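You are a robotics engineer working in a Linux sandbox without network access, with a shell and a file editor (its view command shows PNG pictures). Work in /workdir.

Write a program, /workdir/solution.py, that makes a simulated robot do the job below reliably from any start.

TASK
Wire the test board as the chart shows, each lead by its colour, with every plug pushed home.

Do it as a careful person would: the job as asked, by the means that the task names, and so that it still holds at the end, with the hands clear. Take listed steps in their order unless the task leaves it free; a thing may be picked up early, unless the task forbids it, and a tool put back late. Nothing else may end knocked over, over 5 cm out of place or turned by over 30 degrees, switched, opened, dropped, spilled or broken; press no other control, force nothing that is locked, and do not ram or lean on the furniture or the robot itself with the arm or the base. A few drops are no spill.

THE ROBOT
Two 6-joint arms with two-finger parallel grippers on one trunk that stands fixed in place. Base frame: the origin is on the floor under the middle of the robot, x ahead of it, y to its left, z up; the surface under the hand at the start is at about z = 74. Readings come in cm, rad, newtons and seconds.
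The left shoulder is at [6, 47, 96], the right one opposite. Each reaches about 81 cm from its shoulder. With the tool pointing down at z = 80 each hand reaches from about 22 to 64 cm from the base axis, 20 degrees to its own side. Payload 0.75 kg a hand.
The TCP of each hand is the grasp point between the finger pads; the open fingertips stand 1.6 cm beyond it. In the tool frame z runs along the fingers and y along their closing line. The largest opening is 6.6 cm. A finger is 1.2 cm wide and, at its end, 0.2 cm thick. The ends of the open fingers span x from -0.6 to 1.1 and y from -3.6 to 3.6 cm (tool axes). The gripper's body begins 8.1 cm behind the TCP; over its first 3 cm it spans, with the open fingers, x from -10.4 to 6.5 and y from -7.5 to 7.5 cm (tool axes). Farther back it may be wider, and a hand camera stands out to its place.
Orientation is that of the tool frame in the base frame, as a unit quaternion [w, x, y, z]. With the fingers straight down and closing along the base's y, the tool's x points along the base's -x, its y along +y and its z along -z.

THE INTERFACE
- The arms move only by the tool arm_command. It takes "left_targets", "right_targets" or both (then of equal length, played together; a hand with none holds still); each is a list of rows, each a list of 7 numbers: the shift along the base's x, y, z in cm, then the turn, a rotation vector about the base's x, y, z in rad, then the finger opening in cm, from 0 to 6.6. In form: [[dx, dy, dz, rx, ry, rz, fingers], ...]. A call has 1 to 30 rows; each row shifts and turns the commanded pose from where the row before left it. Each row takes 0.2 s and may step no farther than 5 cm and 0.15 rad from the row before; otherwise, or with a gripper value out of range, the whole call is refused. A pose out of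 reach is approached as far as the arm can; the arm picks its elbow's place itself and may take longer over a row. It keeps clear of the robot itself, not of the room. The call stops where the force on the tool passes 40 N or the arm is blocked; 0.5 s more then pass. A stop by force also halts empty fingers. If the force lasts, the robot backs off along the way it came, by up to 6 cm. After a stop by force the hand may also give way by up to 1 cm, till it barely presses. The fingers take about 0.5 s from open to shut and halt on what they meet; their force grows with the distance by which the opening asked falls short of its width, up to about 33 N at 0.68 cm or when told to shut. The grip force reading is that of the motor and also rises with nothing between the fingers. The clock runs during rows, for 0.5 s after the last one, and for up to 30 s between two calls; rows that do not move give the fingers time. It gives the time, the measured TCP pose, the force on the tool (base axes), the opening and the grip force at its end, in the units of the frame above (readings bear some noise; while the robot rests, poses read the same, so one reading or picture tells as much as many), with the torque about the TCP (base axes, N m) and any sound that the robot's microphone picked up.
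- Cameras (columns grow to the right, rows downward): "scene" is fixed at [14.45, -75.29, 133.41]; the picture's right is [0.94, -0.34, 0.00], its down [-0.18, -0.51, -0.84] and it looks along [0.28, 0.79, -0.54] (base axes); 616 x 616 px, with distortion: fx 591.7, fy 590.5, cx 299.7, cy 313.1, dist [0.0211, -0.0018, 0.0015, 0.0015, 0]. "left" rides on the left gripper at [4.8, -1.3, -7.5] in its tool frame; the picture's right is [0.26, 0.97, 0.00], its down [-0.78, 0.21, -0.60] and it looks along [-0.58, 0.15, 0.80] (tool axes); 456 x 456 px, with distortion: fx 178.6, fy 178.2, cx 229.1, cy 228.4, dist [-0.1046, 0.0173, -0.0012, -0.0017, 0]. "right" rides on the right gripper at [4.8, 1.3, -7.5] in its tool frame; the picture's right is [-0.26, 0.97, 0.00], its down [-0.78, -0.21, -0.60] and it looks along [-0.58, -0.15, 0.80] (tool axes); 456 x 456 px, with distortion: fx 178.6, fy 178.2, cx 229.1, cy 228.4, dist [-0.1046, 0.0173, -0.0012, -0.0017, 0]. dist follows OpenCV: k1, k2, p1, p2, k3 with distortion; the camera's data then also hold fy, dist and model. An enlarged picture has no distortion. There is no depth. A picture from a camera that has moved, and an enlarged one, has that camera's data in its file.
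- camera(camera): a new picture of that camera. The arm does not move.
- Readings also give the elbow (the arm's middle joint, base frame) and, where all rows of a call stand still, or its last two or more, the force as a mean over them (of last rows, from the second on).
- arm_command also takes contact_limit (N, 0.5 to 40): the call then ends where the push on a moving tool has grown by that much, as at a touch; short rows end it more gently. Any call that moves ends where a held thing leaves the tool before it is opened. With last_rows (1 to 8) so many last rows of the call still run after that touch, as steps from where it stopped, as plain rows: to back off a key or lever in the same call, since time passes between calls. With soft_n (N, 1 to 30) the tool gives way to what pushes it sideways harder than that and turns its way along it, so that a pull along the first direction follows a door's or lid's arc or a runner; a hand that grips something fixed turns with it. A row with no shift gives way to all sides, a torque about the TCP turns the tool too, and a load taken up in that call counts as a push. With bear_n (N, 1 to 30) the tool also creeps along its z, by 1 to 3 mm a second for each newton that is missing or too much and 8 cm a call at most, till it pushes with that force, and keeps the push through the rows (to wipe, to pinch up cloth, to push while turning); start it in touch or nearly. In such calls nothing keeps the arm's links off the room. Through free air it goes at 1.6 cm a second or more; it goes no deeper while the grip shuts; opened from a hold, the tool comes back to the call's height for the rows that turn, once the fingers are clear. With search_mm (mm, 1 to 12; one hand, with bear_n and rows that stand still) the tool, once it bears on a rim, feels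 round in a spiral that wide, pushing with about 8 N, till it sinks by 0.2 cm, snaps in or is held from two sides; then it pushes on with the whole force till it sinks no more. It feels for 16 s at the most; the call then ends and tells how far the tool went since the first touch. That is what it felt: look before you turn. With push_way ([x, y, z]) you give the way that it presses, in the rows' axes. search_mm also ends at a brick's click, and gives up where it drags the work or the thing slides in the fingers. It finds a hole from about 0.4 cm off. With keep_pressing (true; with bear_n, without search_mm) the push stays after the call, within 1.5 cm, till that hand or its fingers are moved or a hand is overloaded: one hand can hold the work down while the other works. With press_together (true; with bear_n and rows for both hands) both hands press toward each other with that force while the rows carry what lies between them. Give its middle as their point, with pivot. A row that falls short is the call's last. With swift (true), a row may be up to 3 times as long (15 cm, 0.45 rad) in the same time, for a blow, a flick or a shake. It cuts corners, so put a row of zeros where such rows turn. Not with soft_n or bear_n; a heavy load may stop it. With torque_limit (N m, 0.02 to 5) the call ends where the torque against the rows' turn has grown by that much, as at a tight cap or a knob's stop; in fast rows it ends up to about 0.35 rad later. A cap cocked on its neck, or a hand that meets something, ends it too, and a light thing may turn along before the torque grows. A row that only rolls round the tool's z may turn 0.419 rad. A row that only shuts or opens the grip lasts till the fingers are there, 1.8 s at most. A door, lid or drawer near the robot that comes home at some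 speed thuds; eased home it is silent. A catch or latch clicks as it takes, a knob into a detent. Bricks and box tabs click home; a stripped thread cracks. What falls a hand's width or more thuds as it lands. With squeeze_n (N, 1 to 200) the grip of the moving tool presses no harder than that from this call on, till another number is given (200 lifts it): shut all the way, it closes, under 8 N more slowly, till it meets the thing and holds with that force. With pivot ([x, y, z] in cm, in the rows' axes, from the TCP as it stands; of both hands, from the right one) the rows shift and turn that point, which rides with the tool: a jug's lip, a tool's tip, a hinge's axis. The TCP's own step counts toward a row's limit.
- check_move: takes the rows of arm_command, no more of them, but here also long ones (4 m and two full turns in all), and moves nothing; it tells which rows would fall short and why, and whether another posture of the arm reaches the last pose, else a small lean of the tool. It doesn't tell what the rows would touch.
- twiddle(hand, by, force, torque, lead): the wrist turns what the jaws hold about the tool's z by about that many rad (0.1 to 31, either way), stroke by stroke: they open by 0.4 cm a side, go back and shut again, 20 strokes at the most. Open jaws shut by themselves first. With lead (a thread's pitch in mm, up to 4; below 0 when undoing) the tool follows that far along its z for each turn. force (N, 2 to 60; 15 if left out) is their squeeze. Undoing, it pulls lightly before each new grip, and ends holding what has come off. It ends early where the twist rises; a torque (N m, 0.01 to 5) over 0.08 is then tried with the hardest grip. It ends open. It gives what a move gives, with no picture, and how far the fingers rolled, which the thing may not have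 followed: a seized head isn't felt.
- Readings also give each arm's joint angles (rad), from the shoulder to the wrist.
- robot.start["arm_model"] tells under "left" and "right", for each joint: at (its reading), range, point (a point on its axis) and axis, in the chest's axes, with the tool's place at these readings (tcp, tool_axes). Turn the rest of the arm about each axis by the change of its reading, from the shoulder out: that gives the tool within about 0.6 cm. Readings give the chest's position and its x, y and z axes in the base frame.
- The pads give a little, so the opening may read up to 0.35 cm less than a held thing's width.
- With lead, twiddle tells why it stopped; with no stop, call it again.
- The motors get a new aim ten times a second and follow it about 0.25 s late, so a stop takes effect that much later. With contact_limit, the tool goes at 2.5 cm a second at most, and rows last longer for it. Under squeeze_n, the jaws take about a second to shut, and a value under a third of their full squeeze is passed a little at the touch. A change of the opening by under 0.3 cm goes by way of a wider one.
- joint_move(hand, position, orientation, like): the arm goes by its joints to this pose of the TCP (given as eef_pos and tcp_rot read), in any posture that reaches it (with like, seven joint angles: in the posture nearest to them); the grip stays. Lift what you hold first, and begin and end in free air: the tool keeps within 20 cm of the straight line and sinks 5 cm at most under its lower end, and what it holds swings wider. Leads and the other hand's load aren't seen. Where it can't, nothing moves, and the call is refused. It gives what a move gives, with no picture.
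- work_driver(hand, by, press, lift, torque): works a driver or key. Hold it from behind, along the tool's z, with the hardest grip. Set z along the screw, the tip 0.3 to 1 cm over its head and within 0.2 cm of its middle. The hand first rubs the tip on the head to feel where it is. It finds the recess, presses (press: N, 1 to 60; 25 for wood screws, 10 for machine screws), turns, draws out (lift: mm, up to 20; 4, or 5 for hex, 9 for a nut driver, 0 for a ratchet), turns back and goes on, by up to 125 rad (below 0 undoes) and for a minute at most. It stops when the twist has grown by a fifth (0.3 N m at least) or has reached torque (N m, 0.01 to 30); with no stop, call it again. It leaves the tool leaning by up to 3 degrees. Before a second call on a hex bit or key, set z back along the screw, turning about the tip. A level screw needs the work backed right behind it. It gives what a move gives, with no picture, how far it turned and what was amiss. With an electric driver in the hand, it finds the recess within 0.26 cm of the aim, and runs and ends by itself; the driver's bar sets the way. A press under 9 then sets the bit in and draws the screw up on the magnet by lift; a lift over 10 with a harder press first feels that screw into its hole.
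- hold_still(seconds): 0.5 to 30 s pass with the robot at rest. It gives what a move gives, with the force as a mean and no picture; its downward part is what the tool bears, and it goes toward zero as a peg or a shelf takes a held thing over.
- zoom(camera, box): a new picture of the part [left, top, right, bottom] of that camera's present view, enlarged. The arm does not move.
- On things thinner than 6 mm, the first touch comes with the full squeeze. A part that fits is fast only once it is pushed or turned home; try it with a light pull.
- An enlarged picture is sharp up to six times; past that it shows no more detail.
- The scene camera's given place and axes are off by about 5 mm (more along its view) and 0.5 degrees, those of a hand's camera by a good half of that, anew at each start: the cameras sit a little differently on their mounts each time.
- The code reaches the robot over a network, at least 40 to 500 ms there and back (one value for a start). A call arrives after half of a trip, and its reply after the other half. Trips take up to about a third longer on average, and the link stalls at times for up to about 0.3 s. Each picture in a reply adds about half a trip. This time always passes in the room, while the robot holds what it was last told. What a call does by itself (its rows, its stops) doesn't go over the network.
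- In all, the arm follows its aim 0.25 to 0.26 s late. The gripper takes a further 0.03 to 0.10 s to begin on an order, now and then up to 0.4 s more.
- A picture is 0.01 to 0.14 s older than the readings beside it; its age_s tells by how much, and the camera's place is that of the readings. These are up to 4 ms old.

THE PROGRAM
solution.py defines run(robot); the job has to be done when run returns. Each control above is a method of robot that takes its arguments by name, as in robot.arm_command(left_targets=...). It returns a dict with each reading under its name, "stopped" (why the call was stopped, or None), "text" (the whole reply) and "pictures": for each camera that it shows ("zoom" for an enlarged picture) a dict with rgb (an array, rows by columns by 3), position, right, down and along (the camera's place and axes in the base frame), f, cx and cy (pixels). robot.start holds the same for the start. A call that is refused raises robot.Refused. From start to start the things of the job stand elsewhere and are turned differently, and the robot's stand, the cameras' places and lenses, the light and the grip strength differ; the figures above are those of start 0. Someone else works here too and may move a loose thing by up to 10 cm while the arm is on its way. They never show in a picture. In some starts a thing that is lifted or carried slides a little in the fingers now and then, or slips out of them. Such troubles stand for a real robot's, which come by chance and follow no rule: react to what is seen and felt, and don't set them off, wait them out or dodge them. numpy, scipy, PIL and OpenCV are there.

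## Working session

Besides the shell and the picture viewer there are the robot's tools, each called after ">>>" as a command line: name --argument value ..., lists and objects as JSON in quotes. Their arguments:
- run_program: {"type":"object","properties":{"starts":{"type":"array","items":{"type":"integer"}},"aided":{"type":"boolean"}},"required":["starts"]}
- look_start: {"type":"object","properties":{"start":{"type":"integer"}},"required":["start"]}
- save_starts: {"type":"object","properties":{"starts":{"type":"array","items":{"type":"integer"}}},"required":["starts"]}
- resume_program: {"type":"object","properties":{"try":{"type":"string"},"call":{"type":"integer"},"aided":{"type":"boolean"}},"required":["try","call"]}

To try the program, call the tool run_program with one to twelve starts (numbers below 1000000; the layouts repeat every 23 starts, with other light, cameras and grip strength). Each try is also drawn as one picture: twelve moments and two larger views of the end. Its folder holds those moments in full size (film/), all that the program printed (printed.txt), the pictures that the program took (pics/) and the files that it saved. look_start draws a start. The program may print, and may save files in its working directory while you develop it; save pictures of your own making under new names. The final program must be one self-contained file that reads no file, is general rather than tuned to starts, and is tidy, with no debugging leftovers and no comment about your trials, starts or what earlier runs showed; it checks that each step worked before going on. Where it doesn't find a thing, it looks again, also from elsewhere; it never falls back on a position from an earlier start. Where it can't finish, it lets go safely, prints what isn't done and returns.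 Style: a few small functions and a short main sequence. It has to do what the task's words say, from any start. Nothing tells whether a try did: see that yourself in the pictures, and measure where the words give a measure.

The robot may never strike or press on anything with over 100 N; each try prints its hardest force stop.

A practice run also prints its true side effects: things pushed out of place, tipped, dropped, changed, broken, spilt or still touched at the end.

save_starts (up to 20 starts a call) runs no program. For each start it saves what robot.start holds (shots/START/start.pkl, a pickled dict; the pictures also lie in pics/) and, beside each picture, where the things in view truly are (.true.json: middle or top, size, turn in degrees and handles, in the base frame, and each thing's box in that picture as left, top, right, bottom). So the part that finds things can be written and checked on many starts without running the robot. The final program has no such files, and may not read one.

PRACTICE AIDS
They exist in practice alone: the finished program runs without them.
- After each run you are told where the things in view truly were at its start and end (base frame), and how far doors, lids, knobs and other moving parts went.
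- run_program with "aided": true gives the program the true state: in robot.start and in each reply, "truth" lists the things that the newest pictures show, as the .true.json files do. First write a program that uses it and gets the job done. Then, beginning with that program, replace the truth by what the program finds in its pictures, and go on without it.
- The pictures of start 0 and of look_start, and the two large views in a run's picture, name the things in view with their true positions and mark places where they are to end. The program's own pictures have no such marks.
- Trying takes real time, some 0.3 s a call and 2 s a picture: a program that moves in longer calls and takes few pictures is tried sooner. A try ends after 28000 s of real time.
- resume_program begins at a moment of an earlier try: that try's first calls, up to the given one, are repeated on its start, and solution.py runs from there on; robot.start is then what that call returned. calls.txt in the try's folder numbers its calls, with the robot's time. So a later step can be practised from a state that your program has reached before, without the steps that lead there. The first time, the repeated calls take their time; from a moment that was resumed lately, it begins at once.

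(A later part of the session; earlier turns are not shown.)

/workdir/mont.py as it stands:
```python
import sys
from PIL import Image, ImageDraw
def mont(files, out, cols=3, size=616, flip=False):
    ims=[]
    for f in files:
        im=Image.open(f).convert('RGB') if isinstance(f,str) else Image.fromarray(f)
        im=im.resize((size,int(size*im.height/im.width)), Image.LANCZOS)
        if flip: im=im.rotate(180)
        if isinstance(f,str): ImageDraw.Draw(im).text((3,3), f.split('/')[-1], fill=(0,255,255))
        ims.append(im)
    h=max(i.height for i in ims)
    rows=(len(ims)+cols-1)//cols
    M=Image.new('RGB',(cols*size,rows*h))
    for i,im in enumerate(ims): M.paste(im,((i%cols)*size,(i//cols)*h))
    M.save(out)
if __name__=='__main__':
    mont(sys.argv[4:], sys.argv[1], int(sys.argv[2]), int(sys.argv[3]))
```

```bash
cd /workdir; ls; wc -l wire.py dev.py solution.py; cat wire.py
```

```text
__pycache__
cal14.pkl
cal3.pkl
dev.py
geo.py
kin0.py
last.py
lib0.py
mont.py
pics
plug0.py
runs
shots
solution.py
start0
t1.py
t2.py
t3.py
t4.py
t5.py
t6.py
t7.py
t8.py
t_ortho.py
t_sock.py
vis0.py
wire.py
  425 wire.py
   26 dev.py
   42 solution.py
  493 total
"""Wire the test board. Lengths are in cm."""
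import copy
import itertools

import cv2
import numpy as np
from scipy.ndimage import map_coordinates
from scipy.optimize import least_squares
from scipy.spatial.transform import Rotation

SOCKETS = {'EYE': 30, 'GUARD': 18.5, '1': 7.5, '2': 2.5, '3': -2.5, '4': -7.5, 'VALVE': -18.5, 'LAMP': -30}
SOCKET_Z, HOLE_R, RING_R = 4.17, 0.5, 1.05
FACES = [(30, 3.38), (18.5, 3.38), (0, 9.9), (-18.5, 3.38), (-30, 3.38)]
FACE_BOTTOM = 0.53
PLUG_R = 0.7
TINTS = {'green': (-1.0, -0.28), 'purple': (0.3, 1.0), 'orange': (0.43, -0.8), 'white': (-0.14, 0.25)}
X, Y, Z = np.eye(3)
CELL = 0.125


def trace(*a):
    pass


class Trouble(Exception):
    """A step did not work."""


# ---------------------------------------------------------------- geometry

def unit(v):
    return v / (np.linalg.norm(v, axis=-1, keepdims=True) + 1e-12)


def turn(rotvec):
    return cv2.Rodrigues(np.asarray(rotvec, float))[0]


def pose(place, axes):
    T = np.eye(4)
    T[:3, :3], T[:3, 3] = axes, place
    return T


def nudged(T, step):
    """T shifted by step[:3] and turned about its own origin by step[3:]."""
    return pose(T[:3, 3] + step[:3], turn(step[3:]) @ T[:3, :3])


def step_between(A, B):
    return np.r_[B[:3, 3] - A[:3, 3], Rotation.from_matrix(B[:3, :3] @ A[:3, :3].T).as_rotvec()]


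def shifted(T, shift):
    return pose(T[:3, 3] + shift, T[:3, :3])


def stance(tilt, heading=0.0, roll=0.0):
    """Tool axes with the fingers leaning ahead by tilt, rolled about a level heading (degrees)."""
    lean = Rotation.from_euler('yxz', [-tilt, roll, heading], degrees=True).as_matrix()
    return lean @ np.diag([-1.0, 1, -1])


def socket(name):
    return np.array([0, SOCKETS[name], SOCKET_Z])


# ---------------------------------------------------------------- pictures

class View:
    """An undistorted picture with its camera's pose."""

    def __init__(self, picture):
        axes = np.array([picture[k] for k in ('right', 'down', 'along')], float).T
        self.T = pose(picture['position'], Rotation.from_matrix(axes).as_matrix())
        self.rgb, self.f = picture['rgb'], picture['f']
        self.centre = np.array([picture['cx'], picture['cy']])

    def at(self, T):
        view = copy.copy(self)
        view.T = T
        return view

    def project(self, points):
        q = (points - self.T[:3, 3]) @ self.T[:3, :3]
        return q[..., :2] / np.maximum(q[..., 2:], 0.5) * self.f + self.centre

    def ray(self, pixel):
        return self.T[:3, :3] @ np.r_[(pixel - self.centre) / self.f, 1]

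    def across(self, points, along, outward):
        """Pixels of edge points and the edge's normals in the picture."""
        at = self.project(points)
        normal = unit(self.project(points + 0.01 * along) - at)[:, ::-1] * [1, -1]
        return at, normal * np.sign(np.sum((self.project(points + 0.01 * outward) - at) * normal, 1))[:, None]


def sample(image, pixels):
    return map_coordinates(image, [pixels[..., 1], pixels[..., 0]], order=1, cval=np.nan)


def snap(image, at, normal, reach):
    """The steepest rise of image along each normal: its pixel, its size and the level there."""
    t = np.arange(-reach - 1, reach + 1.01, 0.5)
    profile = sample(image, at[:, None] + t[:, None] * normal[:, None])
    rise = np.nan_to_num(profile[:, 2:] - profile[:, :-2])
    i, k = np.clip(rise.argmax(1), 1, len(t) - 4), np.arange(len(at))
    a, b, c = rise[k, i - 1], rise[k, i], rise[k, i + 1]
    offset = t[i + 1] + 0.25 * (a - c) / np.minimum(a - 2 * b + c, -1e-6)
    peak = (b >= a) & (b >= c)
    return at + (offset * peak)[:, None] * normal, b * peak, np.nan_to_num(profile[k, i + 1])


def dark_discs(view):
    """Pixel centres of dark ellipses on a lighter ground."""
    value = cv2.GaussianBlur(view.rgb.max(2).astype(np.float32), (0, 0), 0.6)
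    ground = cv2.morphologyEx(value, cv2.MORPH_CLOSE, np.ones((31, 31), np.uint8))
    count, labels, stats, centres = cv2.connectedComponentsWithStats((value < 0.62 * ground).astype(np.uint8))
    discs = []
    for i in range(1, count):
        if 10 <= stats[i, cv2.CC_STAT_AREA] <= 900:
            spread = np.linalg.eigvalsh(np.cov(np.nonzero(labels == i), bias=True) + np.eye(2) / 12)
            if spread[1] < 7 * spread[0] and stats[i, cv2.CC_STAT_AREA] > 0.95 * 4 * np.pi * np.sqrt(spread.prod()):
                discs.append(centres[i])
    return np.array(discs).reshape(-1, 2)


def match_sockets(view, prior):
    """The camera's step from view's pose that puts the most sockets on dark discs; None without four."""
    discs, holes = dark_discs(view), np.array([socket(name) for name in SOCKETS])
    seen = lambda step: view.at(nudged(view.T, step)).project(holes)
    base, spread = seen(np.zeros(6)), np.linalg.inv(prior.T @ prior)
    slope = np.stack([(seen(1e-4 * e) - base) / 1e-4 for e in np.eye(6)], -1)
    guesses = {}
    for pair in itertools.combinations(range(len(holes)), 2):
        A = slope[list(pair)].reshape(4, 6)
        gain = spread @ A.T @ np.linalg.inv(A @ spread @ A.T + np.eye(4))
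        for two in itertools.permutations(discs, 2):
            step = gain @ (two - base[list(pair)]).ravel()
            if np.linalg.norm(prior @ step) < 6:
                apart = np.linalg.norm(seen(step)[:, None] - discs, axis=2)
                pairs = tuple((h, apart[h].argmin()) for h in np.nonzero(apart.min(1) < 0.06 * view.f)[0])
                if len(pairs) >= 4:
                    guesses[pairs] = step
    best, best_score = None, 0
    for pairs, step in guesses.items():
        h, d = np.array(pairs).T
        fit = least_squares(lambda s: np.r_[(seen(s)[h] - discs[d]).ravel() / 0.5, prior @ s], step, loss='cauchy')
        good = np.sum(np.linalg.norm(seen(fit.x)[h] - discs[d], axis=1) < 1.2)
        score = good - np.linalg.norm(prior @ fit.x) / 3
        if good >= 4 and score > best_score:
            best, best_score = fit.x, score
    return best


def board_edges(eye):
    """Points on the board's outlines as seen from eye, with the way across each toward the lighter side."""
    points, ways = [], []
    for name in SOCKETS:
        for radius, sign, count in [(HOLE_R, 1, 20), (RING_R, -1, 28)][:1 if name.isdigit() else 2]:
            angle = np.linspace(0, 2 * np.pi, count, endpoint=False)
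            out = np.c_[0 * angle, np.cos(angle), np.sin(angle)]
            points += list(socket(name) + radius * out)
            ways += list(sign * out)
    for middle, half in FACES:
        sign = -1 if middle == 0 else 1
        for y in np.arange(0.6 - half, half - 0.5, 0.4):
            points.append([0, middle + y, FACE_BOTTOM])
            ways.append(-sign * Z)
        for side in (-1, 1):
            if side * (middle + side * half - eye[1]) > -1:
                for z in np.arange(1.2, 7.8, 0.4):
                    points.append([0.1, middle + side * half, z])
                    ways.append(side * sign * Y)
    return np.array(points), np.array(ways)


def fit_board(view, prior, step):
    """Refine the camera's pose on the board's outlines: the pose, the weight of the evidence, the edges met."""
    grey = cv2.GaussianBlur(view.rgb.min(2).astype(np.float32), (0, 0), 0.7)
    points, ways = board_edges(view.T[:3, 3])
    for reach in (7, 4, 2, 1.5):
        at, normal = view.at(nudged(view.T, step)).across(points, np.cross(X, ways), ways)
        found, rise, level = snap(grey, at, normal, reach)
        ok = rise > 3 + 0.06 * level

        def misfit(s):
            return np.sum((view.at(nudged(view.T, s)).project(points[ok]) - found[ok]) * normal[ok], 1)

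        scale = 0.15 * reach + 0.15
        fit = least_squares(lambda s: np.r_[np.arcsinh(misfit(s) / scale) * scale / 0.7, prior @ s], step)
        for _ in range(3):
            weight = 1 / np.sqrt(1 + (misfit(fit.x) / scale) ** 2) / 0.7
            fit = least_squares(lambda s: np.r_[misfit(s) * weight, prior @ s], fit.x)
        step = fit.x
    trace('board', view.at(nudged(view.T, step)), found[ok], misfit(step))
    return nudged(view.T, step), fit.jac[:-6].T @ fit.jac[:-6], points[ok][np.abs(misfit(step)) < 0.8]


def tint_maps(view):
    """For each lead's colour, and for grey, how much each pixel has of it, judged against the wood."""
    level = np.log(cv2.GaussianBlur(view.rgb.astype(np.float32), (0, 0), 0.6) + 8)
    chroma = level[..., [0, 2]] - level[..., [1]]
    wood = np.all(np.abs(chroma - [0.18, -0.38]) < 0.22, axis=2) & (level[..., 1] > 3.9)
    chroma -= np.median(chroma[wood], axis=0)
    light = level[..., 1] - np.median(level[..., 1][wood])
    ramp = lambda v, lo, hi: np.clip((v - lo) / (hi - lo), 0, 1).astype(np.float32)
    maps = {}
    for colour, tint in TINTS.items():
        way, size = unit(np.array(tint)), np.linalg.norm(tint)
        along, aside = chroma @ way, np.abs(chroma @ [way[1], -way[0]])
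        maps[colour] = ramp(along / size, 0.3, 0.6) * ramp(0.45 * np.maximum(along, 0.45) - aside, 0, 0.08)
        if colour == 'white':
            maps['grey'] = maps[colour] * ramp(along / size, 2.1, 1.7) * ramp(light, -1.2, -0.9)
            maps[colour] = maps['grey'] * ramp(light, -0.35, 0.05)
    return maps


def plug_kernels(heading):
    """Masks, seen from above, of a plug's body, metal head, tail and the free strips beside it."""
    u, v = np.meshgrid(*[np.arange(-28, 29) * CELL] * 2, indexing='ij')
    along, aside = u * np.cos(heading) + v * np.sin(heading), np.abs(v * np.cos(heading) - u * np.sin(heading))

    def box(back, front, inner, outer):
        mask = np.prod([np.clip(d / CELL + 0.5, 0, 1) for d in (along - back, front - along, aside - inner, outer - aside)], 0)
        return (mask / mask.sum()).astype(np.float32)

    return box(-1.15, 1.15, -1, 0.65), box(1.4, 2.6, -1, 0.35), box(-3.2, -1.4, -1, 0.2), box(-2.6, 2, 0.95, 1.4)


def find_plugs(view, colour, low, high):
    """Plugs of that colour that lie on the table between two corners: (x, y, heading, score), best first."""
    xs, ys = np.meshgrid(np.arange(low[0], high[0], CELL), np.arange(low[1], high[1], CELL), indexing='ij')
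    pixels = view.project(np.dstack([xs, ys, 0 * xs + PLUG_R])).astype(np.float32)
    maps = tint_maps(view)
    own, grey = (cv2.remap(maps[k], pixels[..., 0], pixels[..., 1], cv2.INTER_LINEAR) for k in (colour, 'grey'))
    best, headings = np.zeros(xs.shape, np.float32), np.zeros(xs.shape)
    for heading in np.radians(np.arange(-180, 180, 5)):
        body, head, tail, flank = plug_kernels(heading)
        score = cv2.filter2D(own, -1, body + 0.4 * tail - 0.5 * flank - 0.25 * head, borderType=cv2.BORDER_CONSTANT)
        score += cv2.filter2D(grey, -1, 0.4 * head, borderType=cv2.BORDER_CONSTANT)
        headings[score > best] = heading
        best = np.maximum(best, score)
    plugs = []
    while best.max() > 1.1:
        i = np.unravel_index(best.argmax(), best.shape)
        plugs.append(np.array([xs[i], ys[i], headings[i], best[i]]))
        middle = plugs[-1][:2] - 1.2 * np.array([np.cos(headings[i]), np.sin(headings[i])])
        best[(np.hypot(xs - xs[i], ys - ys[i]) < 1.3) | (np.hypot(xs - middle[0], ys - middle[1]) < 1.3)] = 0
    return plugs


# ---------------------------------------------------------------- arms

class Arm:
    """One arm. Its poses are true ones in the board's frame; its errors are learnt from pictures of the board."""

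    JOINTS = [0, 1, 3, 4, 5, 6]
    STICK = np.array([2, 12, 6, 1.5, 1.5, 0.5]) * 1e-3
    FINE = np.array([0.3, 0.4, 0.6, 2, 1.5, 3]) * 1e-3
    DOUBT = np.r_[[0.06] * 6, 10, 10, 0.5, [0.25] * 3, [0.005] * 3]
    SCATTER = np.diag(np.r_[[0.15] * 3, [0.006] * 3]) ** 2

    def __init__(self, robot, name):
        self.robot, self.name, self.side = robot, name, 1 if name == 'left' else -1
        self.model, self.chest = robot.start['arm_model'][name], np.array(robot.start['chest position'])
        self.errors = np.zeros(15)
        self.spread = np.diag(self.DOUBT ** 2)
        self.sightings = []
        self.take(robot.start)
        self.aim, self.opening, self.band = self.read, self.gap, np.outer([-1, 1], self.STICK)

    def take(self, reply):
        self.reply = reply
        self.read = pose(reply[self.name + '_eef_pos'], Rotation.from_quat(np.roll(reply[self.name + '_tcp_rot'], -1)).as_matrix())
        self.angles = np.array(reply[self.name + '_joint angles'])[self.JOINTS]
        self.gap = reply[self.name + '_finger_gap']

    def chain(self, angles):
        """The hand's displacement from the model's posture, and each joint's point and axis."""
        T, points, axes = np.eye(4), [], []
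        for j, angle in zip(self.JOINTS, angles):
            points.append(T[:3, :3] @ (self.chest + self.model['point'][j]) + T[:3, 3])
            axes.append(unit(T[:3, :3] @ self.model['axis'][j]))
            R = turn(axes[-1] * (angle - self.model['at'][j]))
            T = pose(points[-1] - R @ points[-1], R) @ T
        return T, np.array(points), np.array(axes)

    def jacobian(self, angles, place):
        _, points, axes = self.chain(angles)
        return np.vstack([np.cross(axes, place - points).T, axes.T])

    def to_board(self, angles):
        """The transform from what the motors read at these angles to the truth in the board's frame."""
        return shifted(self.chain(angles + self.errors[:6])[0] @ np.linalg.inv(self.chain(angles)[0]), -self.errors[6:9])

    @property
    def here(self):
        return self.to_board(self.angles) @ self.read

    def camera(self, angles, read):
        """The camera's pose by the error model, and how it changes with the errors."""
        T = self.to_board(angles) @ read @ pose(self.errors[9:12], turn(self.errors[12:]))
        joints = self.jacobian(angles + self.errors[:6], T[:3, 3] + self.errors[6:9])
        return T, np.hstack([joints, -np.eye(6, 3), np.kron(np.eye(2), T[:3, :3])])

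    def learn(self, read, seen, evidence):
        """Add a sighting of the board and fit the errors to all of them."""
        self.sightings.append((self.angles, read, seen, np.linalg.solve(np.eye(6) + evidence @ self.SCATTER, evidence)))
        for _ in range(2):
            H, g = np.diag(self.DOUBT ** -2), (self.guess - self.errors) * self.DOUBT ** -2
            for angles, read, seen, weight in self.sightings:
                T, A = self.camera(angles, read)
                miss = step_between(T, seen)
                weight = weight / (1 + miss @ weight @ miss / 30) if len(self.sightings) > 4 else weight
                H, g = H + A.T @ weight @ A, g + A.T @ weight @ miss
            self.spread = np.linalg.inv(H)
            self.errors = self.errors + self.spread @ g

    def look(self, box):
        """A picture, placed by the error model, and the inverse root of that place's spread."""
        view = View(self.robot.zoom(camera=self.name, box=box)['pictures']['zoom'])
        view.read = view.T
        view.T, A = self.camera(self.angles, view.read)
        return view, np.linalg.inv(np.linalg.cholesky(A @ self.spread @ A.T + self.SCATTER))

    def play(self, aims, opening=None, **options):
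        """Send the commanded pose through these poses, a row each."""
        self.opening = self.opening if opening is None else opening
        for first in range(0, len(aims), 30):
            part = aims[first:first + 30]
            rows = [[*map(float, step_between(a, b)), float(self.opening)] for a, b in zip([self.aim] + part, part)]
            self.take(self.robot.arm_command(**{self.name + '_targets': rows}, **options))
            self.aim = self.read if self.reply['stopped'] else part[-1]
            if self.reply['stopped']:
                break
        return self.reply['stopped']

    def line(self, start, goal, pace):
        step = step_between(start, goal)
        count = int(np.ceil(max(np.linalg.norm(step[:3]) / pace, np.linalg.norm(step[3:]) / 0.1, 1)))
        return [nudged(start, step * (i + 1) / count) for i in range(count)]

    def solve(self, goal):
        """The joint readings and the read pose at which the hand truly has the pose goal."""
        angles, tool = self.angles + self.errors[:6], np.linalg.inv(self.chain(self.angles)[0]) @ self.read
        for target in self.line(self.here, goal, 4) + [goal] * 2:
            for _ in range(2):
                T = self.chain(angles)[0] @ tool
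                J = self.jacobian(angles, T[:3, 3])
                miss = step_between(T, shifted(target, self.errors[6:9]))
                scale = np.r_[1, 1, 1, 30, 30, 30]
                angles = angles + np.linalg.solve((J.T * scale ** 2) @ J + 0.05 * np.eye(6), (J.T * scale ** 2) @ miss)
        angles = angles - self.errors[:6]
        return angles, np.linalg.inv(self.to_board(angles)) @ goal

    def move(self, *goals, pace=2.5, opening=None, **options):
        """Go through these poses in straight lines."""
        aims = [self.aim]
        for goal in goals:
            aims += self.line(aims[-1], self.solve(goal)[1], pace)
        before = self.solve(goals[-2])[0] if len(goals) > 1 else self.angles
        stopped = self.play(aims[1:], opening, **options)
        middle = self.lag() - self.STICK * np.clip((self.angles - before) / 0.02, -1, 1)
        self.band = middle + np.outer([-1, 1], self.STICK)
        return stopped

    def lag(self):
        """How far each joint's command is ahead of it."""
        return np.linalg.solve(self.jacobian(self.angles, self.read[:3, 3]), step_between(self.read, self.aim))

    def creep(self, goal, pace=0.5, **options):
        """One short move to goal. A joint sticks while its lag is within a band, so the lag is first set to its edge."""
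        start, J = self.read, self.jacobian(self.angles, self.read[:3, 3])
        wanted = step_between(start, np.linalg.inv(self.to_board(self.angles)) @ goal)
        asked = np.linalg.solve(J, wanted)
        edge = np.select([asked > self.FINE, asked < -self.FINE], self.band[::-1], self.lag())
        primed = nudged(start, J @ edge)
        stopped = self.play(self.line(self.aim, primed, 1.5) + self.line(primed, nudged(primed, wanted), pace), **options)
        moved, lag = np.linalg.solve(J, step_between(start, self.read)), self.lag()
        for i, way in enumerate((-1, 1)):
            slipped, stuck = way * moved > 2 * self.FINE, (way * asked > 2 * self.FINE) & (np.abs(moved) < 2 * self.FINE)
            self.band[i] = np.select([slipped, stuck], [lag, lag + 0.25 * way * self.STICK], self.band[i])
            self.band[1 - i] = np.where(slipped, lag - way * np.maximum(way * (lag - self.band[1 - i]), self.STICK), self.band[1 - i])
        trace('creep', self.name, 'ask', *[str(np.round(v * 1000).astype(int)) for v in (asked, moved, lag)], step_between(self.here, goal))
        return stopped

    def settle(self, goal, within=0.1):
        """Creep until the hand is that near goal."""
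        for _ in range(6):
            miss = step_between(self.here, goal)
            if np.linalg.norm(miss[:3]) < within and np.linalg.norm(miss[3:]) < 0.015:
                break
            self.creep(goal)


# ---------------------------------------------------------------- the job

WIDE = [48, 0, 408, 360]


def sight_board(arm, box=WIDE):
    """Take a picture, find the board in it and learn from that."""
    view, prior = arm.look(box)
    step = np.zeros(6) if arm.sightings else match_sockets(view, prior)
    if step is None:
        return None
    seen, evidence, met = fit_board(view, prior, step)
    trace('sight', arm.name, len(met), step_between(view.T, seen))
    if len(met) < 40:
        return None
    arm.learn(view.read, seen, evidence)
    return view.at(seen)


def calibrate(arm):
    s = arm.side
    arm.play(arm.line(arm.aim, pose([34, 14 * s, 94], stance(35)), 3), 6.6)
    arm.guess = np.r_[np.zeros(6), 55, 0, 74, np.zeros(6)]
    arm.errors = arm.guess.copy()
    sight_board(arm)
    for x, y, z, tilt, heading, roll in [(-17, 8, 15, 35, 0, 0), (-14, 16, 17, 30, -15, 0), (-13, 6, 14, 30, 10, -15), (-12, 20, 18, 20, -10, 0),
                             (-6, 28, 15, 15, 0, 0), (-6, 15, 14, 15, 15, 0), (-8, 6, 13, 18, 0, -25)]:
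        arm.move(pose([x, y * s, z], stance(tilt, heading * s, roll * s)))
        sight_board(arm)
```

```bash
cd /workdir; cat dev.py solution.py last.py; cut -c1-230 runs/008_start3/notes.txt | head -150
```

```text
import pickle, numpy as np, cv2, time
np.set_printoptions(precision=2, suppress=True, linewidth=200)
class Spy:
    def __init__(s, robot, mod):
        s.r=robot; s.start=robot.start; s.Refused=robot.Refused; s.n=0; s.truth=robot.start.get('truth'); s.t=0
        s.f=open('notes.txt','w',buffering=1); s.ev=[]; mod.trace=s.trace
        pickle.dump(robot.start,open('start.pkl','wb'))
    def __getattr__(s,name):
        def call(**kw):
            r=getattr(s.r,name)(**kw); s.n+=1
            s.t=r.get('t',s.t)
            if r.get('truth'): s.truth=r['truth']
            s.last=r
            extra=[l for l in r['text'].split('\n') if not l.startswith(('left','right','chest','t:')) and 'times; it has' not in l]
            if name=='arm_command':
                h='left' if 'left_targets' in kw else 'right'
                opts={k:v for k,v in kw.items() if 'targets' not in k}
                if opts or extra or r['stopped']: s.note('  call',s.n,h,opts,'F',r[h+'_wrist_force'],'gap',r[h+'_finger_gap'],r['stopped'],extra)
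            return r
        return call
    def note(s,*a): print(f'[{s.n}|{s.t:.0f}]',*a,file=s.f)
    def trace(s,kind,*a):
        if kind in('board','plugfit','keep'):
            s.ev.append((kind,s.n,a)); return
        s.note(kind,*[(np.r_[v[:3],np.degrees(v[3:])] if isinstance(v,np.ndarray) and v.shape==(6,) else v) for v in a])
    def save(s): pickle.dump(s.ev,open('ev.pkl','wb'))
import sys; sys.path.insert(0,'/workdir')
import wire, dev
from wire import *
def run(robot):
    robot=dev.Spy(robot,wire)
    try: main(robot)
    finally: robot.save()
def main(robot):
    L,R=Arm(robot,'left'),Arm(robot,'right')
    R.play(R.line(R.aim,pose([28,-30,100],stance(0)),3))
    calibrate(L)
    robot.note(np.degrees(L.errors[:6]),L.errors[6:])
    tr=lambda: robot.note([(t['centre'],t['yaw'],t['tilt']) for t in robot.truth if 'purple plug' in t['name']])
    for name,tilt,y in (('EYE',15,1),('GUARD',30,-1)):
      def pre(back,up):
        Rm=stance(tilt); return pose(socket(name)+[-2.95-back,0,up]-Rm[:,2]*1.0,Rm)
      L.move(pre(2,4),pre(0,2),opening=6.6); sight_board(L,[98,40,358,300])
      L.move(pre(3,6),pose([-14,22,16],stance(10)))
      view,_=L.look(WIDE)
      P=find_plugs(view,'purple',(-30,0),(-2,42)); robot.note(P); tr()
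      p=max(P[:2],key=lambda p:p[1]*y)
      def grip(p,up):
        Rm=stance(tilt,np.degrees(p[2]))
        return pose(np.r_[p[:2],PLUG_R+up]-Rm[:,2]*1.0,Rm)
      L.move(grip(p,4),opening=3.2)
      view,_=L.look([108,20,348,260])
      P=find_plugs(view,'purple',p[:2]-6,p[:2]+6); robot.note(P); p=P[0]
      L.settle(grip(p,1.8),0.2)
      L.creep(grip(p,-0.4),pace=0.5)
      robot.note('touch',step_between(grip(p,0),L.here))
      L.look([128,80,328,280])
      L.play([L.aim]*4,0.0)
      robot.note('gap',L.gap,step_between(grip(p,0),L.here))
      L.look([178,120,278,220])
      L.move(grip(p,7)); L.look([178,120,278,220]); tr()
      for back,up in ((1,5),(2,0),(0.6,0)):
        T=pre(back,up)
        if up>1: L.move(T)
        else: L.settle(T)
        if up>1: sight_board(L,[98,40,358,300])
        L.look([168,120,288,240]); tr()
      L.move(pre(3,0),grip(p,5),grip(p,0)); L.play([L.aim]*3,3.2); L.move(grip(p,7))
import sys,glob
from mont import mont
d=sys.argv[1]; a=int(sys.argv[2]); b=int(sys.argv[3]) if len(sys.argv)>3 else 9999
F=[f for f in sorted(glob.glob(f'runs/{d}*/pics/*.png')) if a<=int(f.split('/')[-1][:3])<=b]
cols=int(sys.argv[4]) if len(sys.argv)>4 else 4; size=int(sys.argv[5]) if len(sys.argv)>5 else 400
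mont(F[:20],'pics/m.png',cols,size,flip=True); print(len(F))
[3|4] sight left 245 [2.54 4.13 0.26 0.42 4.58 6.03]
[5|7] sight left 264 [ 0.11  0.15  0.31 -0.06  0.61 -0.11]
[7|8] sight left 234 [ 0.18  0.19 -0.03 -0.15 -0.04 -0.24]
[9|10] sight left 193 [-0.07  0.09  0.05  0.09  0.24 -0.04]
[11|12] sight left 166 [ 0.09  0.07 -0.15  0.07 -0.21 -0.21]
[13|14] sight left 173 [-0.11  0.08 -0.21  0.2  -0.04 -0.11]
[15|16] sight left 140 [ 0.09  0.05  0.01  0.09  0.38 -0.19]
[17|18] sight left 242 [ 0.02  0.11 -0.1  -0.21  0.01 -0.01]
[17|18] [-1.55  0.09 -0.79  5.55  3.56 -0.39] [52.54 -3.66 73.96  0.    0.14 -0.    0.    0.    0.  ]
[19|22] sight left 85 [-0.07 -0.17 -0.28 -0.28 -0.05  0.56]
[21|24] [array([-10.88,  33.5 ,   0.  ,   1.75]), array([-10.62,  25.  ,   0.  ,   1.73])]
[21|24] [([43.0, 30.6, 74.7], -89.0, 90), ([43.2, 22.0, 74.7], -89.0, 90)]
[23|27] [array([-10.38,  33.75,   0.  ,   1.69])]
[24|30] creep left ask [-11  99 -17 -88 -58  77] [-12  96 -13 -91 -55  68] [  6  32 -25 -43   2  55] [-0.24 -0.33 -0.07 -0.84  0.28  0.15]
[25|30] creep left ask [  3  -1   4  31  -9 -19] [  5   1   8  12  -8 -11] [  7   4 -10 -23   2  35] [ 0.12 -0.13  0.15 -0.53 -0.06  0.55]
[26|31] creep left ask [-1 -3 -4 19  0 -8] [ -1  -5  -8  37  -3 -25] [  6  -6 -21 -44   5  55] [-0.14  0.28 -0.17  0.64  0.14  0.15]
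[27|32] creep left ask [ -1   3   4 -26   3  24] [ -1   0   6 -23  -2  26] [  7   9 -12 -48  12  54] [-0.09  0.01 -0.09  0.27  0.29 -0.27]
[28|34] creep left ask [ -1  67  -4 -65 -52  63] [  0  48   0 -72 -52  66] [  6  31 -26 -45   7  55] [-0.43 -0.12 -0.69 -0.2   1.18 -0.05]
[28|34] touch [ 0.43  0.12  0.29  0.   -0.02  0.  ]
[30|36] gap 1.34 [ 0.49  0.11  0.29  0.   -0.02  0.  ]
[33|37] [([42.1, 30.7, 80.9], -90.0, 88), ([43.2, 22.0, 74.7], -89.0, 90)]
[35|38] sight left 55 [-0.09 -0.04 -0.18  0.48 -0.34 -0.5 ]
[36|38] [([48.8, 27.1, 83.4], -90.0, 89), ([44.1, 20.9, 74.7], -98.0, 90)]
[37|42] creep left ask [  10  104   43  -71 -126   91] [   9  105   36  -69 -114   80] [  9  26 -13 -27   4  38] [-0.54 -0.54 -0.04 -1.06  0.02 -0.34]
[38|43] creep left ask [  9  -8  19  19 -21  -7] [  9  -1  21  25 -22 -15] [ 10  -7 -14 -28   6  33] [ 0.19 -0.06  0.43 -0.11 -0.53  0.22]
[39|44] creep left ask [ 1 -9 -1 -6  2  9] [ 2 -6 -3 -4  8  4] [  9 -12 -25 -31  10  42] [ 0.11  0.01  0.07 -0.21 -0.31  0.24]
[40|45] creep left ask [-1 -2  1 -2 -5  5] [-2 -3  1  0 -6  9] [  6 -10 -14 -34   6  40] [-0.01  0.02 -0.07  0.2   0.04 -0.29]
[41|45] [([48.1, 26.8, 78.0], -89.0, 89), ([44.3, 21.2, 74.7], -100.0, 90)]
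[42|47] creep left ask [-14  29 -58  20  26 -41] [ -8  28 -53   5  23 -21] [  0  27 -31 -13  13  13] [ 0.14  0.24 -0.09 -0.03  0.2  -0.  ]
[43|48] creep left ask [ -8   3  -4   9   1 -15] [ -6   3  -2   2   0 -10] [ -1  27 -32  -7  14   8] [ 0.01  0.02  0.01 -0.13  0.09  0.1 ]
[44|48] [([49.5, 26.8, 78.0], -90.0, 89), ([44.3, 21.2, 74.7], -98.0, 90)]
[49|55] sight left 109 [-0.02 -0.05 -0.1   0.07  0.37 -0.  ]
[51|57] [array([-11.62,  33.5 ,   0.  ,   1.77]), array([-9.62, 24.25, -0.09,  1.74])]
[51|57] [([42.4, 30.5, 74.7], -93.0, 90), ([44.3, 21.2, 74.7], -98.0, 90)]
[53|60] [array([-9.12, 24.38, -0.09,  1.65])]
[54|62] creep left ask [  -7   98  -26 -171  -24  168] [  -8  100  -25 -182  -32  171] [  6  30 -29   1  19   7] [-0.42  0.06 -0.11 -0.07  1.03  0.23]
[55|63] creep left ask [  1  -4   5  57  -2 -49] [  1   0   9  26  -2 -23] [  8   4 -19  33  19 -19] [ 0.08 -0.15  0.21 -0.38  0.1   0.28]
[56|64] creep left ask [  0  -4  -5  29   0 -22] [  1   0  -4  46   1 -34] [  8  -3 -30  14  19  -5] [ 0.23 -0.07  0.25 -0.14 -0.64 -0.19]
[57|65] creep left ask [ -1  -4  -1 -26  -1  21] [  0  -1  -2 -34   0  29] [  6  -8 -28  10  17  -2] [-0.06  0.02  0.04 -0.02  0.16 -0.07]
[58|67] creep left ask [  -1   60   -4 -153  -24  159] [   2   46    1 -162  -14  178] [  2  43 -35  31   8 -33] [-0.33 -0.08 -0.65  0.09  1.35 -0.77]
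[58|67] touch [ 0.33  0.08  0.25 -0.   -0.02  0.01]
[60|68]   call 60 left {} F [-2.6, 1.2, 4.6] gap 1.6 stopped in row 1 (left hand): the force on the tool passed its limit at 40 N (the readings are from after the stop); the commanded pose is now the measured one ['stops so far: 1
[60|68] gap 1.6 [ 0.41  0.23  0.28  0.01 -0.02  0.01]
[62|70]   call 62 left {} F [1.9, -0.3, -4.3] gap 1.35 None ['stops so far: 1, the hardest at 40 N']
[63|70] [([42.4, 30.5, 74.7], -93.0, 90), ([43.6, 21.4, 80.2], -96.0, 88)]
[64|71]   call 64 left {} F [-6.2, 6.8, 0.5] gap 1.35 None ['stops so far: 1, the hardest at 40 N']
[65|71] sight left 108 [ 0.    0.02 -0.01 -0.08  0.49 -0.05]
[66|71] [([43.0, 31.4, 74.8], -61.0, 90), ([49.2, 15.3, 83.1], -91.0, 90)]
[67|74]   call 67 left {} F [1.4, -2.4, 2.0] gap 1.35 None ['stops so far: 1, the hardest at 40 N']
[67|74] creep left ask [   5   87   48 -115  -96  149] [   4   88   43 -108  -98  142] [ -2   5   7   9   1 -12] [-0.7  -0.25 -0.11 -0.23  0.74 -0.57]
[68|76]   call 68 left {} F [5.0, -6.0, -3.9] gap 1.35 None ['stops so far: 1, the hardest at 40 N']
[68|76] creep left ask [  8  -8  16  17  -7 -12] [  7   0  15  20  -6 -13] [ -1 -27   7  14   1 -16] [ 0.1  -0.19  0.45 -0.36 -0.43 -0.12]
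[69|77]   call 69 left {} F [5.8, -5.1, -4.8] gap 1.35 None ['stops so far: 1, the hardest at 40 N']
[69|77] creep left ask [ 2 -8  0 -2 -1  1] [ 1 -4  2 -2  2  4] [  0 -34   5  14  -3 -19] [ 0.14 -0.19  0.29 -0.34 -0.33 -0.22]
[70|78]   call 70 left {} F [0.4, -0.1, -4.9] gap 1.35 None ['stops so far: 1, the hardest at 40 N']
[70|78] creep left ask [ 0 -4 -3  0 -3 -2] [ 2 -2 -8 -1 -1 -6] [ -2 -36  -3  15  -2 -16] [-0.05  0.14 -0.06 -0.07  0.11  0.22]
[71|79]   call 71 left {} F [5.7, -8.0, -4.5] gap 1.35 None ['stops so far: 1, the hardest at 40 N']
[71|79] creep left ask [-2 -1  5  0 -2  4] [-4 -3  4 -1 -2 12] [ -5 -34   6  15  -2 -20] [-0.15 -0.04 -0.13  0.33  0.17 -0.53]
[72|80]   call 72 left {} F [1.3, 0.2, 1.5] gap 1.35 None ['stops so far: 1, the hardest at 40 N']
[72|80] creep left ask [ 2  1  2  1  0 -9] [  0   0   5   3  -5 -11] [  1   7   3  13   4 -19] [-0.01 -0.05  0.01  0.2  -0.06  0.04]
[73|80] [([43.1, 31.2, 74.7], -57.0, 90), ([48.2, 15.3, 78.0], -91.0, 89)]
[74|82]   call 74 left {} F [-6.4, 6.5, 3.2] gap 1.35 None ['stops so far: 1, the hardest at 40 N']
[74|82] creep left ask [-18  25 -54  39  13 -60] [-22  31 -49  30  13 -53] [ -1   4  -9  21   6 -25] [ 0.06 -0.23  0.35 -0.31 -0.37 -0.15]
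[75|83]   call 75 left {} F [-0.5, 1.2, -4.8] gap 1.35 None ['stops so far: 1, the hardest at 40 N']
[75|83] creep left ask [ 3 -6 -1 -2 -1  2] [ 2 -2 -7 -6  3 -6] [  2 -37  -4  12   2 -17] [-0.09  0.02  0.03 -0.42  0.08  0.44]
[76|83] [([43.1, 31.2, 74.7], -57.0, 90), ([49.7, 15.3, 77.9], -91.0, 89)]
[77|85]   call 77 left {} F [-1.7, 0.0, 3.3] gap 1.35 None ['stops so far: 1, the hardest at 40 N']
[78|86]   call 78 left {} F [-2.2, 1.7, 3.3] gap 3.23 None ['stops so far: 1, the hardest at 40 N']
[79|88]   call 79 left {} F [-0.7, 0.2, -4.7] gap 3.23 None ['stops so far: 1, the hardest at 40 N']
```

```bash
cd /workdir; ls runs/008_start3 runs/008_start3/pics; cat runs/008_start3/calls.txt | cut -c1-200 | sed -n '20,45p'; grep -n "call 60" runs/008_start3/notes.txt; python3 last.py 008 20 60 4 400
```

```text
runs/008_start3:
calls.txt
ev.pkl
film
film.png
notes.txt
pics
printed.txt
solution.py
start.pkl

runs/008_start3/pics:
000_left.json
000_left.png
000_right.json
000_right.png
000_scene.json
000_scene.png
003_zoom.json
003_zoom.png
006_zoom.json
006_zoom.png
008_zoom.json
008_zoom.png
010_zoom.json
010_zoom.png
013_zoom.json
013_zoom.png
015_zoom.json
015_zoom.png
017_zoom.json
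017_zoom.png
020_zoom.json
020_zoom.png
022_zoom.json
022_zoom.png
025_zoom.json
025_zoom.png
027_zoom.json
027_zoom.png
034_zoom.json
034_zoom.png
037_zoom.json
037_zoom.png
039_zoom.json
039_zoom.png
041_zoom.json
041_zoom.png
042_zoom.json
042_zoom.png
048_zoom.json
048_zoom.png
052_zoom.json
052_zoom.png
058_zoom.json
058_zoom.png
060_zoom.json
060_zoom.png
062_zoom.json
062_zoom.png
069_zoom.json
069_zoom.png
072_zoom.json
072_zoom.png
074_zoom.json
074_zoom.png
076_zoom.json
076_zoom.png
077_zoom.json
077_zoom.png
086_zoom.json
086_zoom.png
089_zoom.json
089_zoom.png
20 23.8 s arm_command
21 23.8 s zoom
22 26.9 s arm_command
23 27.0 s zoom
24 29.5 s arm_command
25 30.5 s arm_command
26 31.4 s arm_command
27 32.4 s arm_command
28 34.2 s arm_command
29 34.2 s zoom
30 35.8 s arm_command
31 35.9 s zoom
32 37.1 s arm_command
33 37.1 s zoom
34 38.5 s arm_command
35 38.6 s zoom
36 38.8 s zoom
37 41.9 s arm_command
38 43.1 s arm_command
39 44.2 s arm_command
40 45.2 s arm_command
41 45.2 s zoom
42 46.6 s arm_command
43 47.6 s arm_command
44 47.7 s zoom
45 49.9 s arm_command
42:[60|68]   call 60 left {} F [-2.6, 1.2, 4.6] gap 1.6 stopped in row 1 (left hand): the force on the tool passed its limit at 40 N (the readings are from after the stop); the commanded pose is now the measured one ['stops so far: 1, the hardest at 40 N', 'stopped in row 1 (left hand): the force on the tool passed its limit at 40 N (the readings are from after the stop); the commanded pose is now the measured one']
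13
```

View /workdir/pics/m.png

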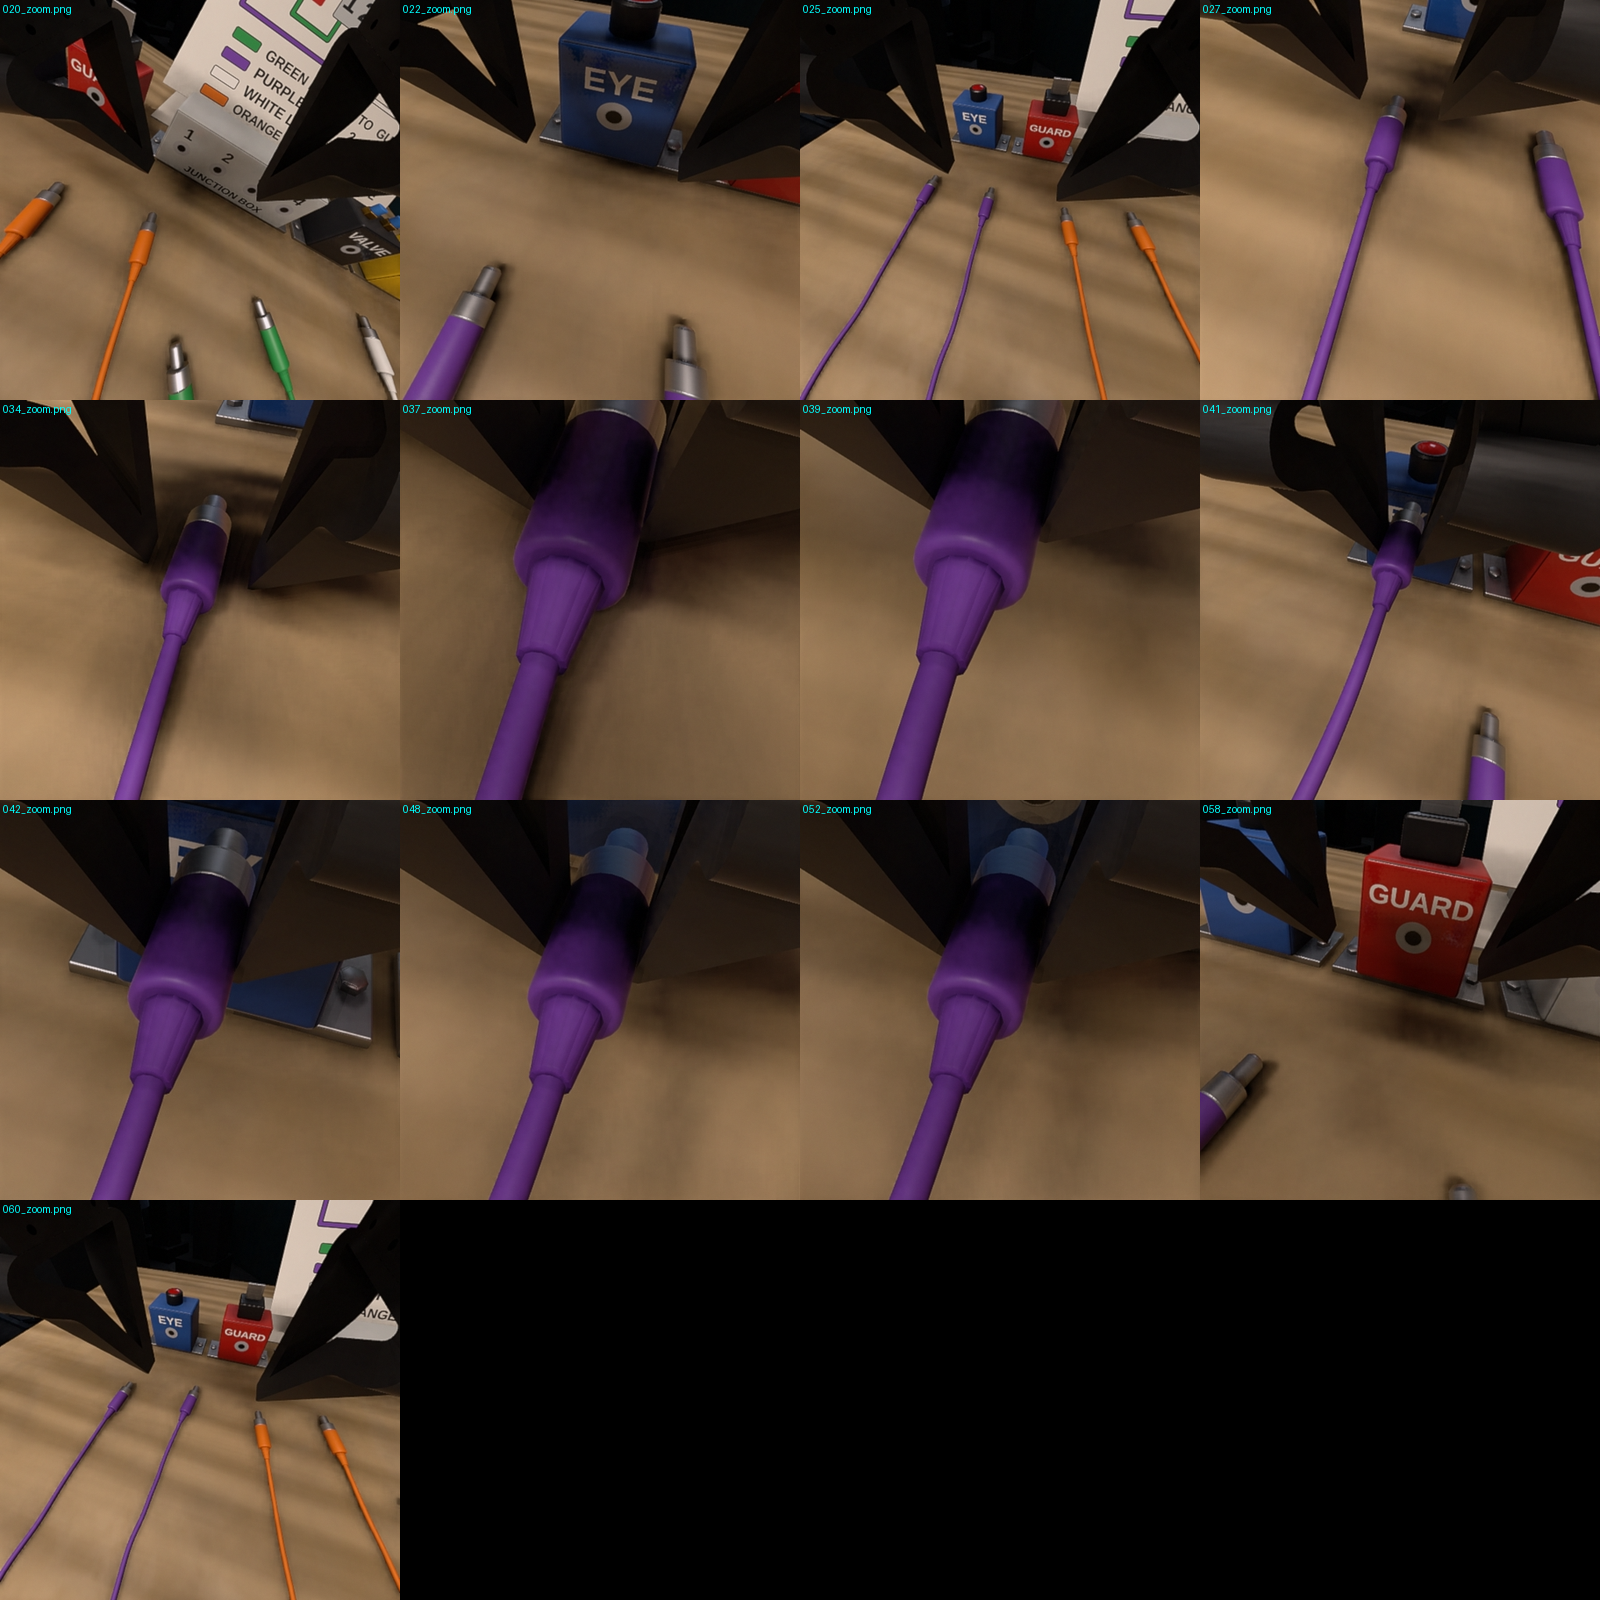

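```bash
cd /workdir; python3 last.py 008 62 100 4 400
```

```text
8
```

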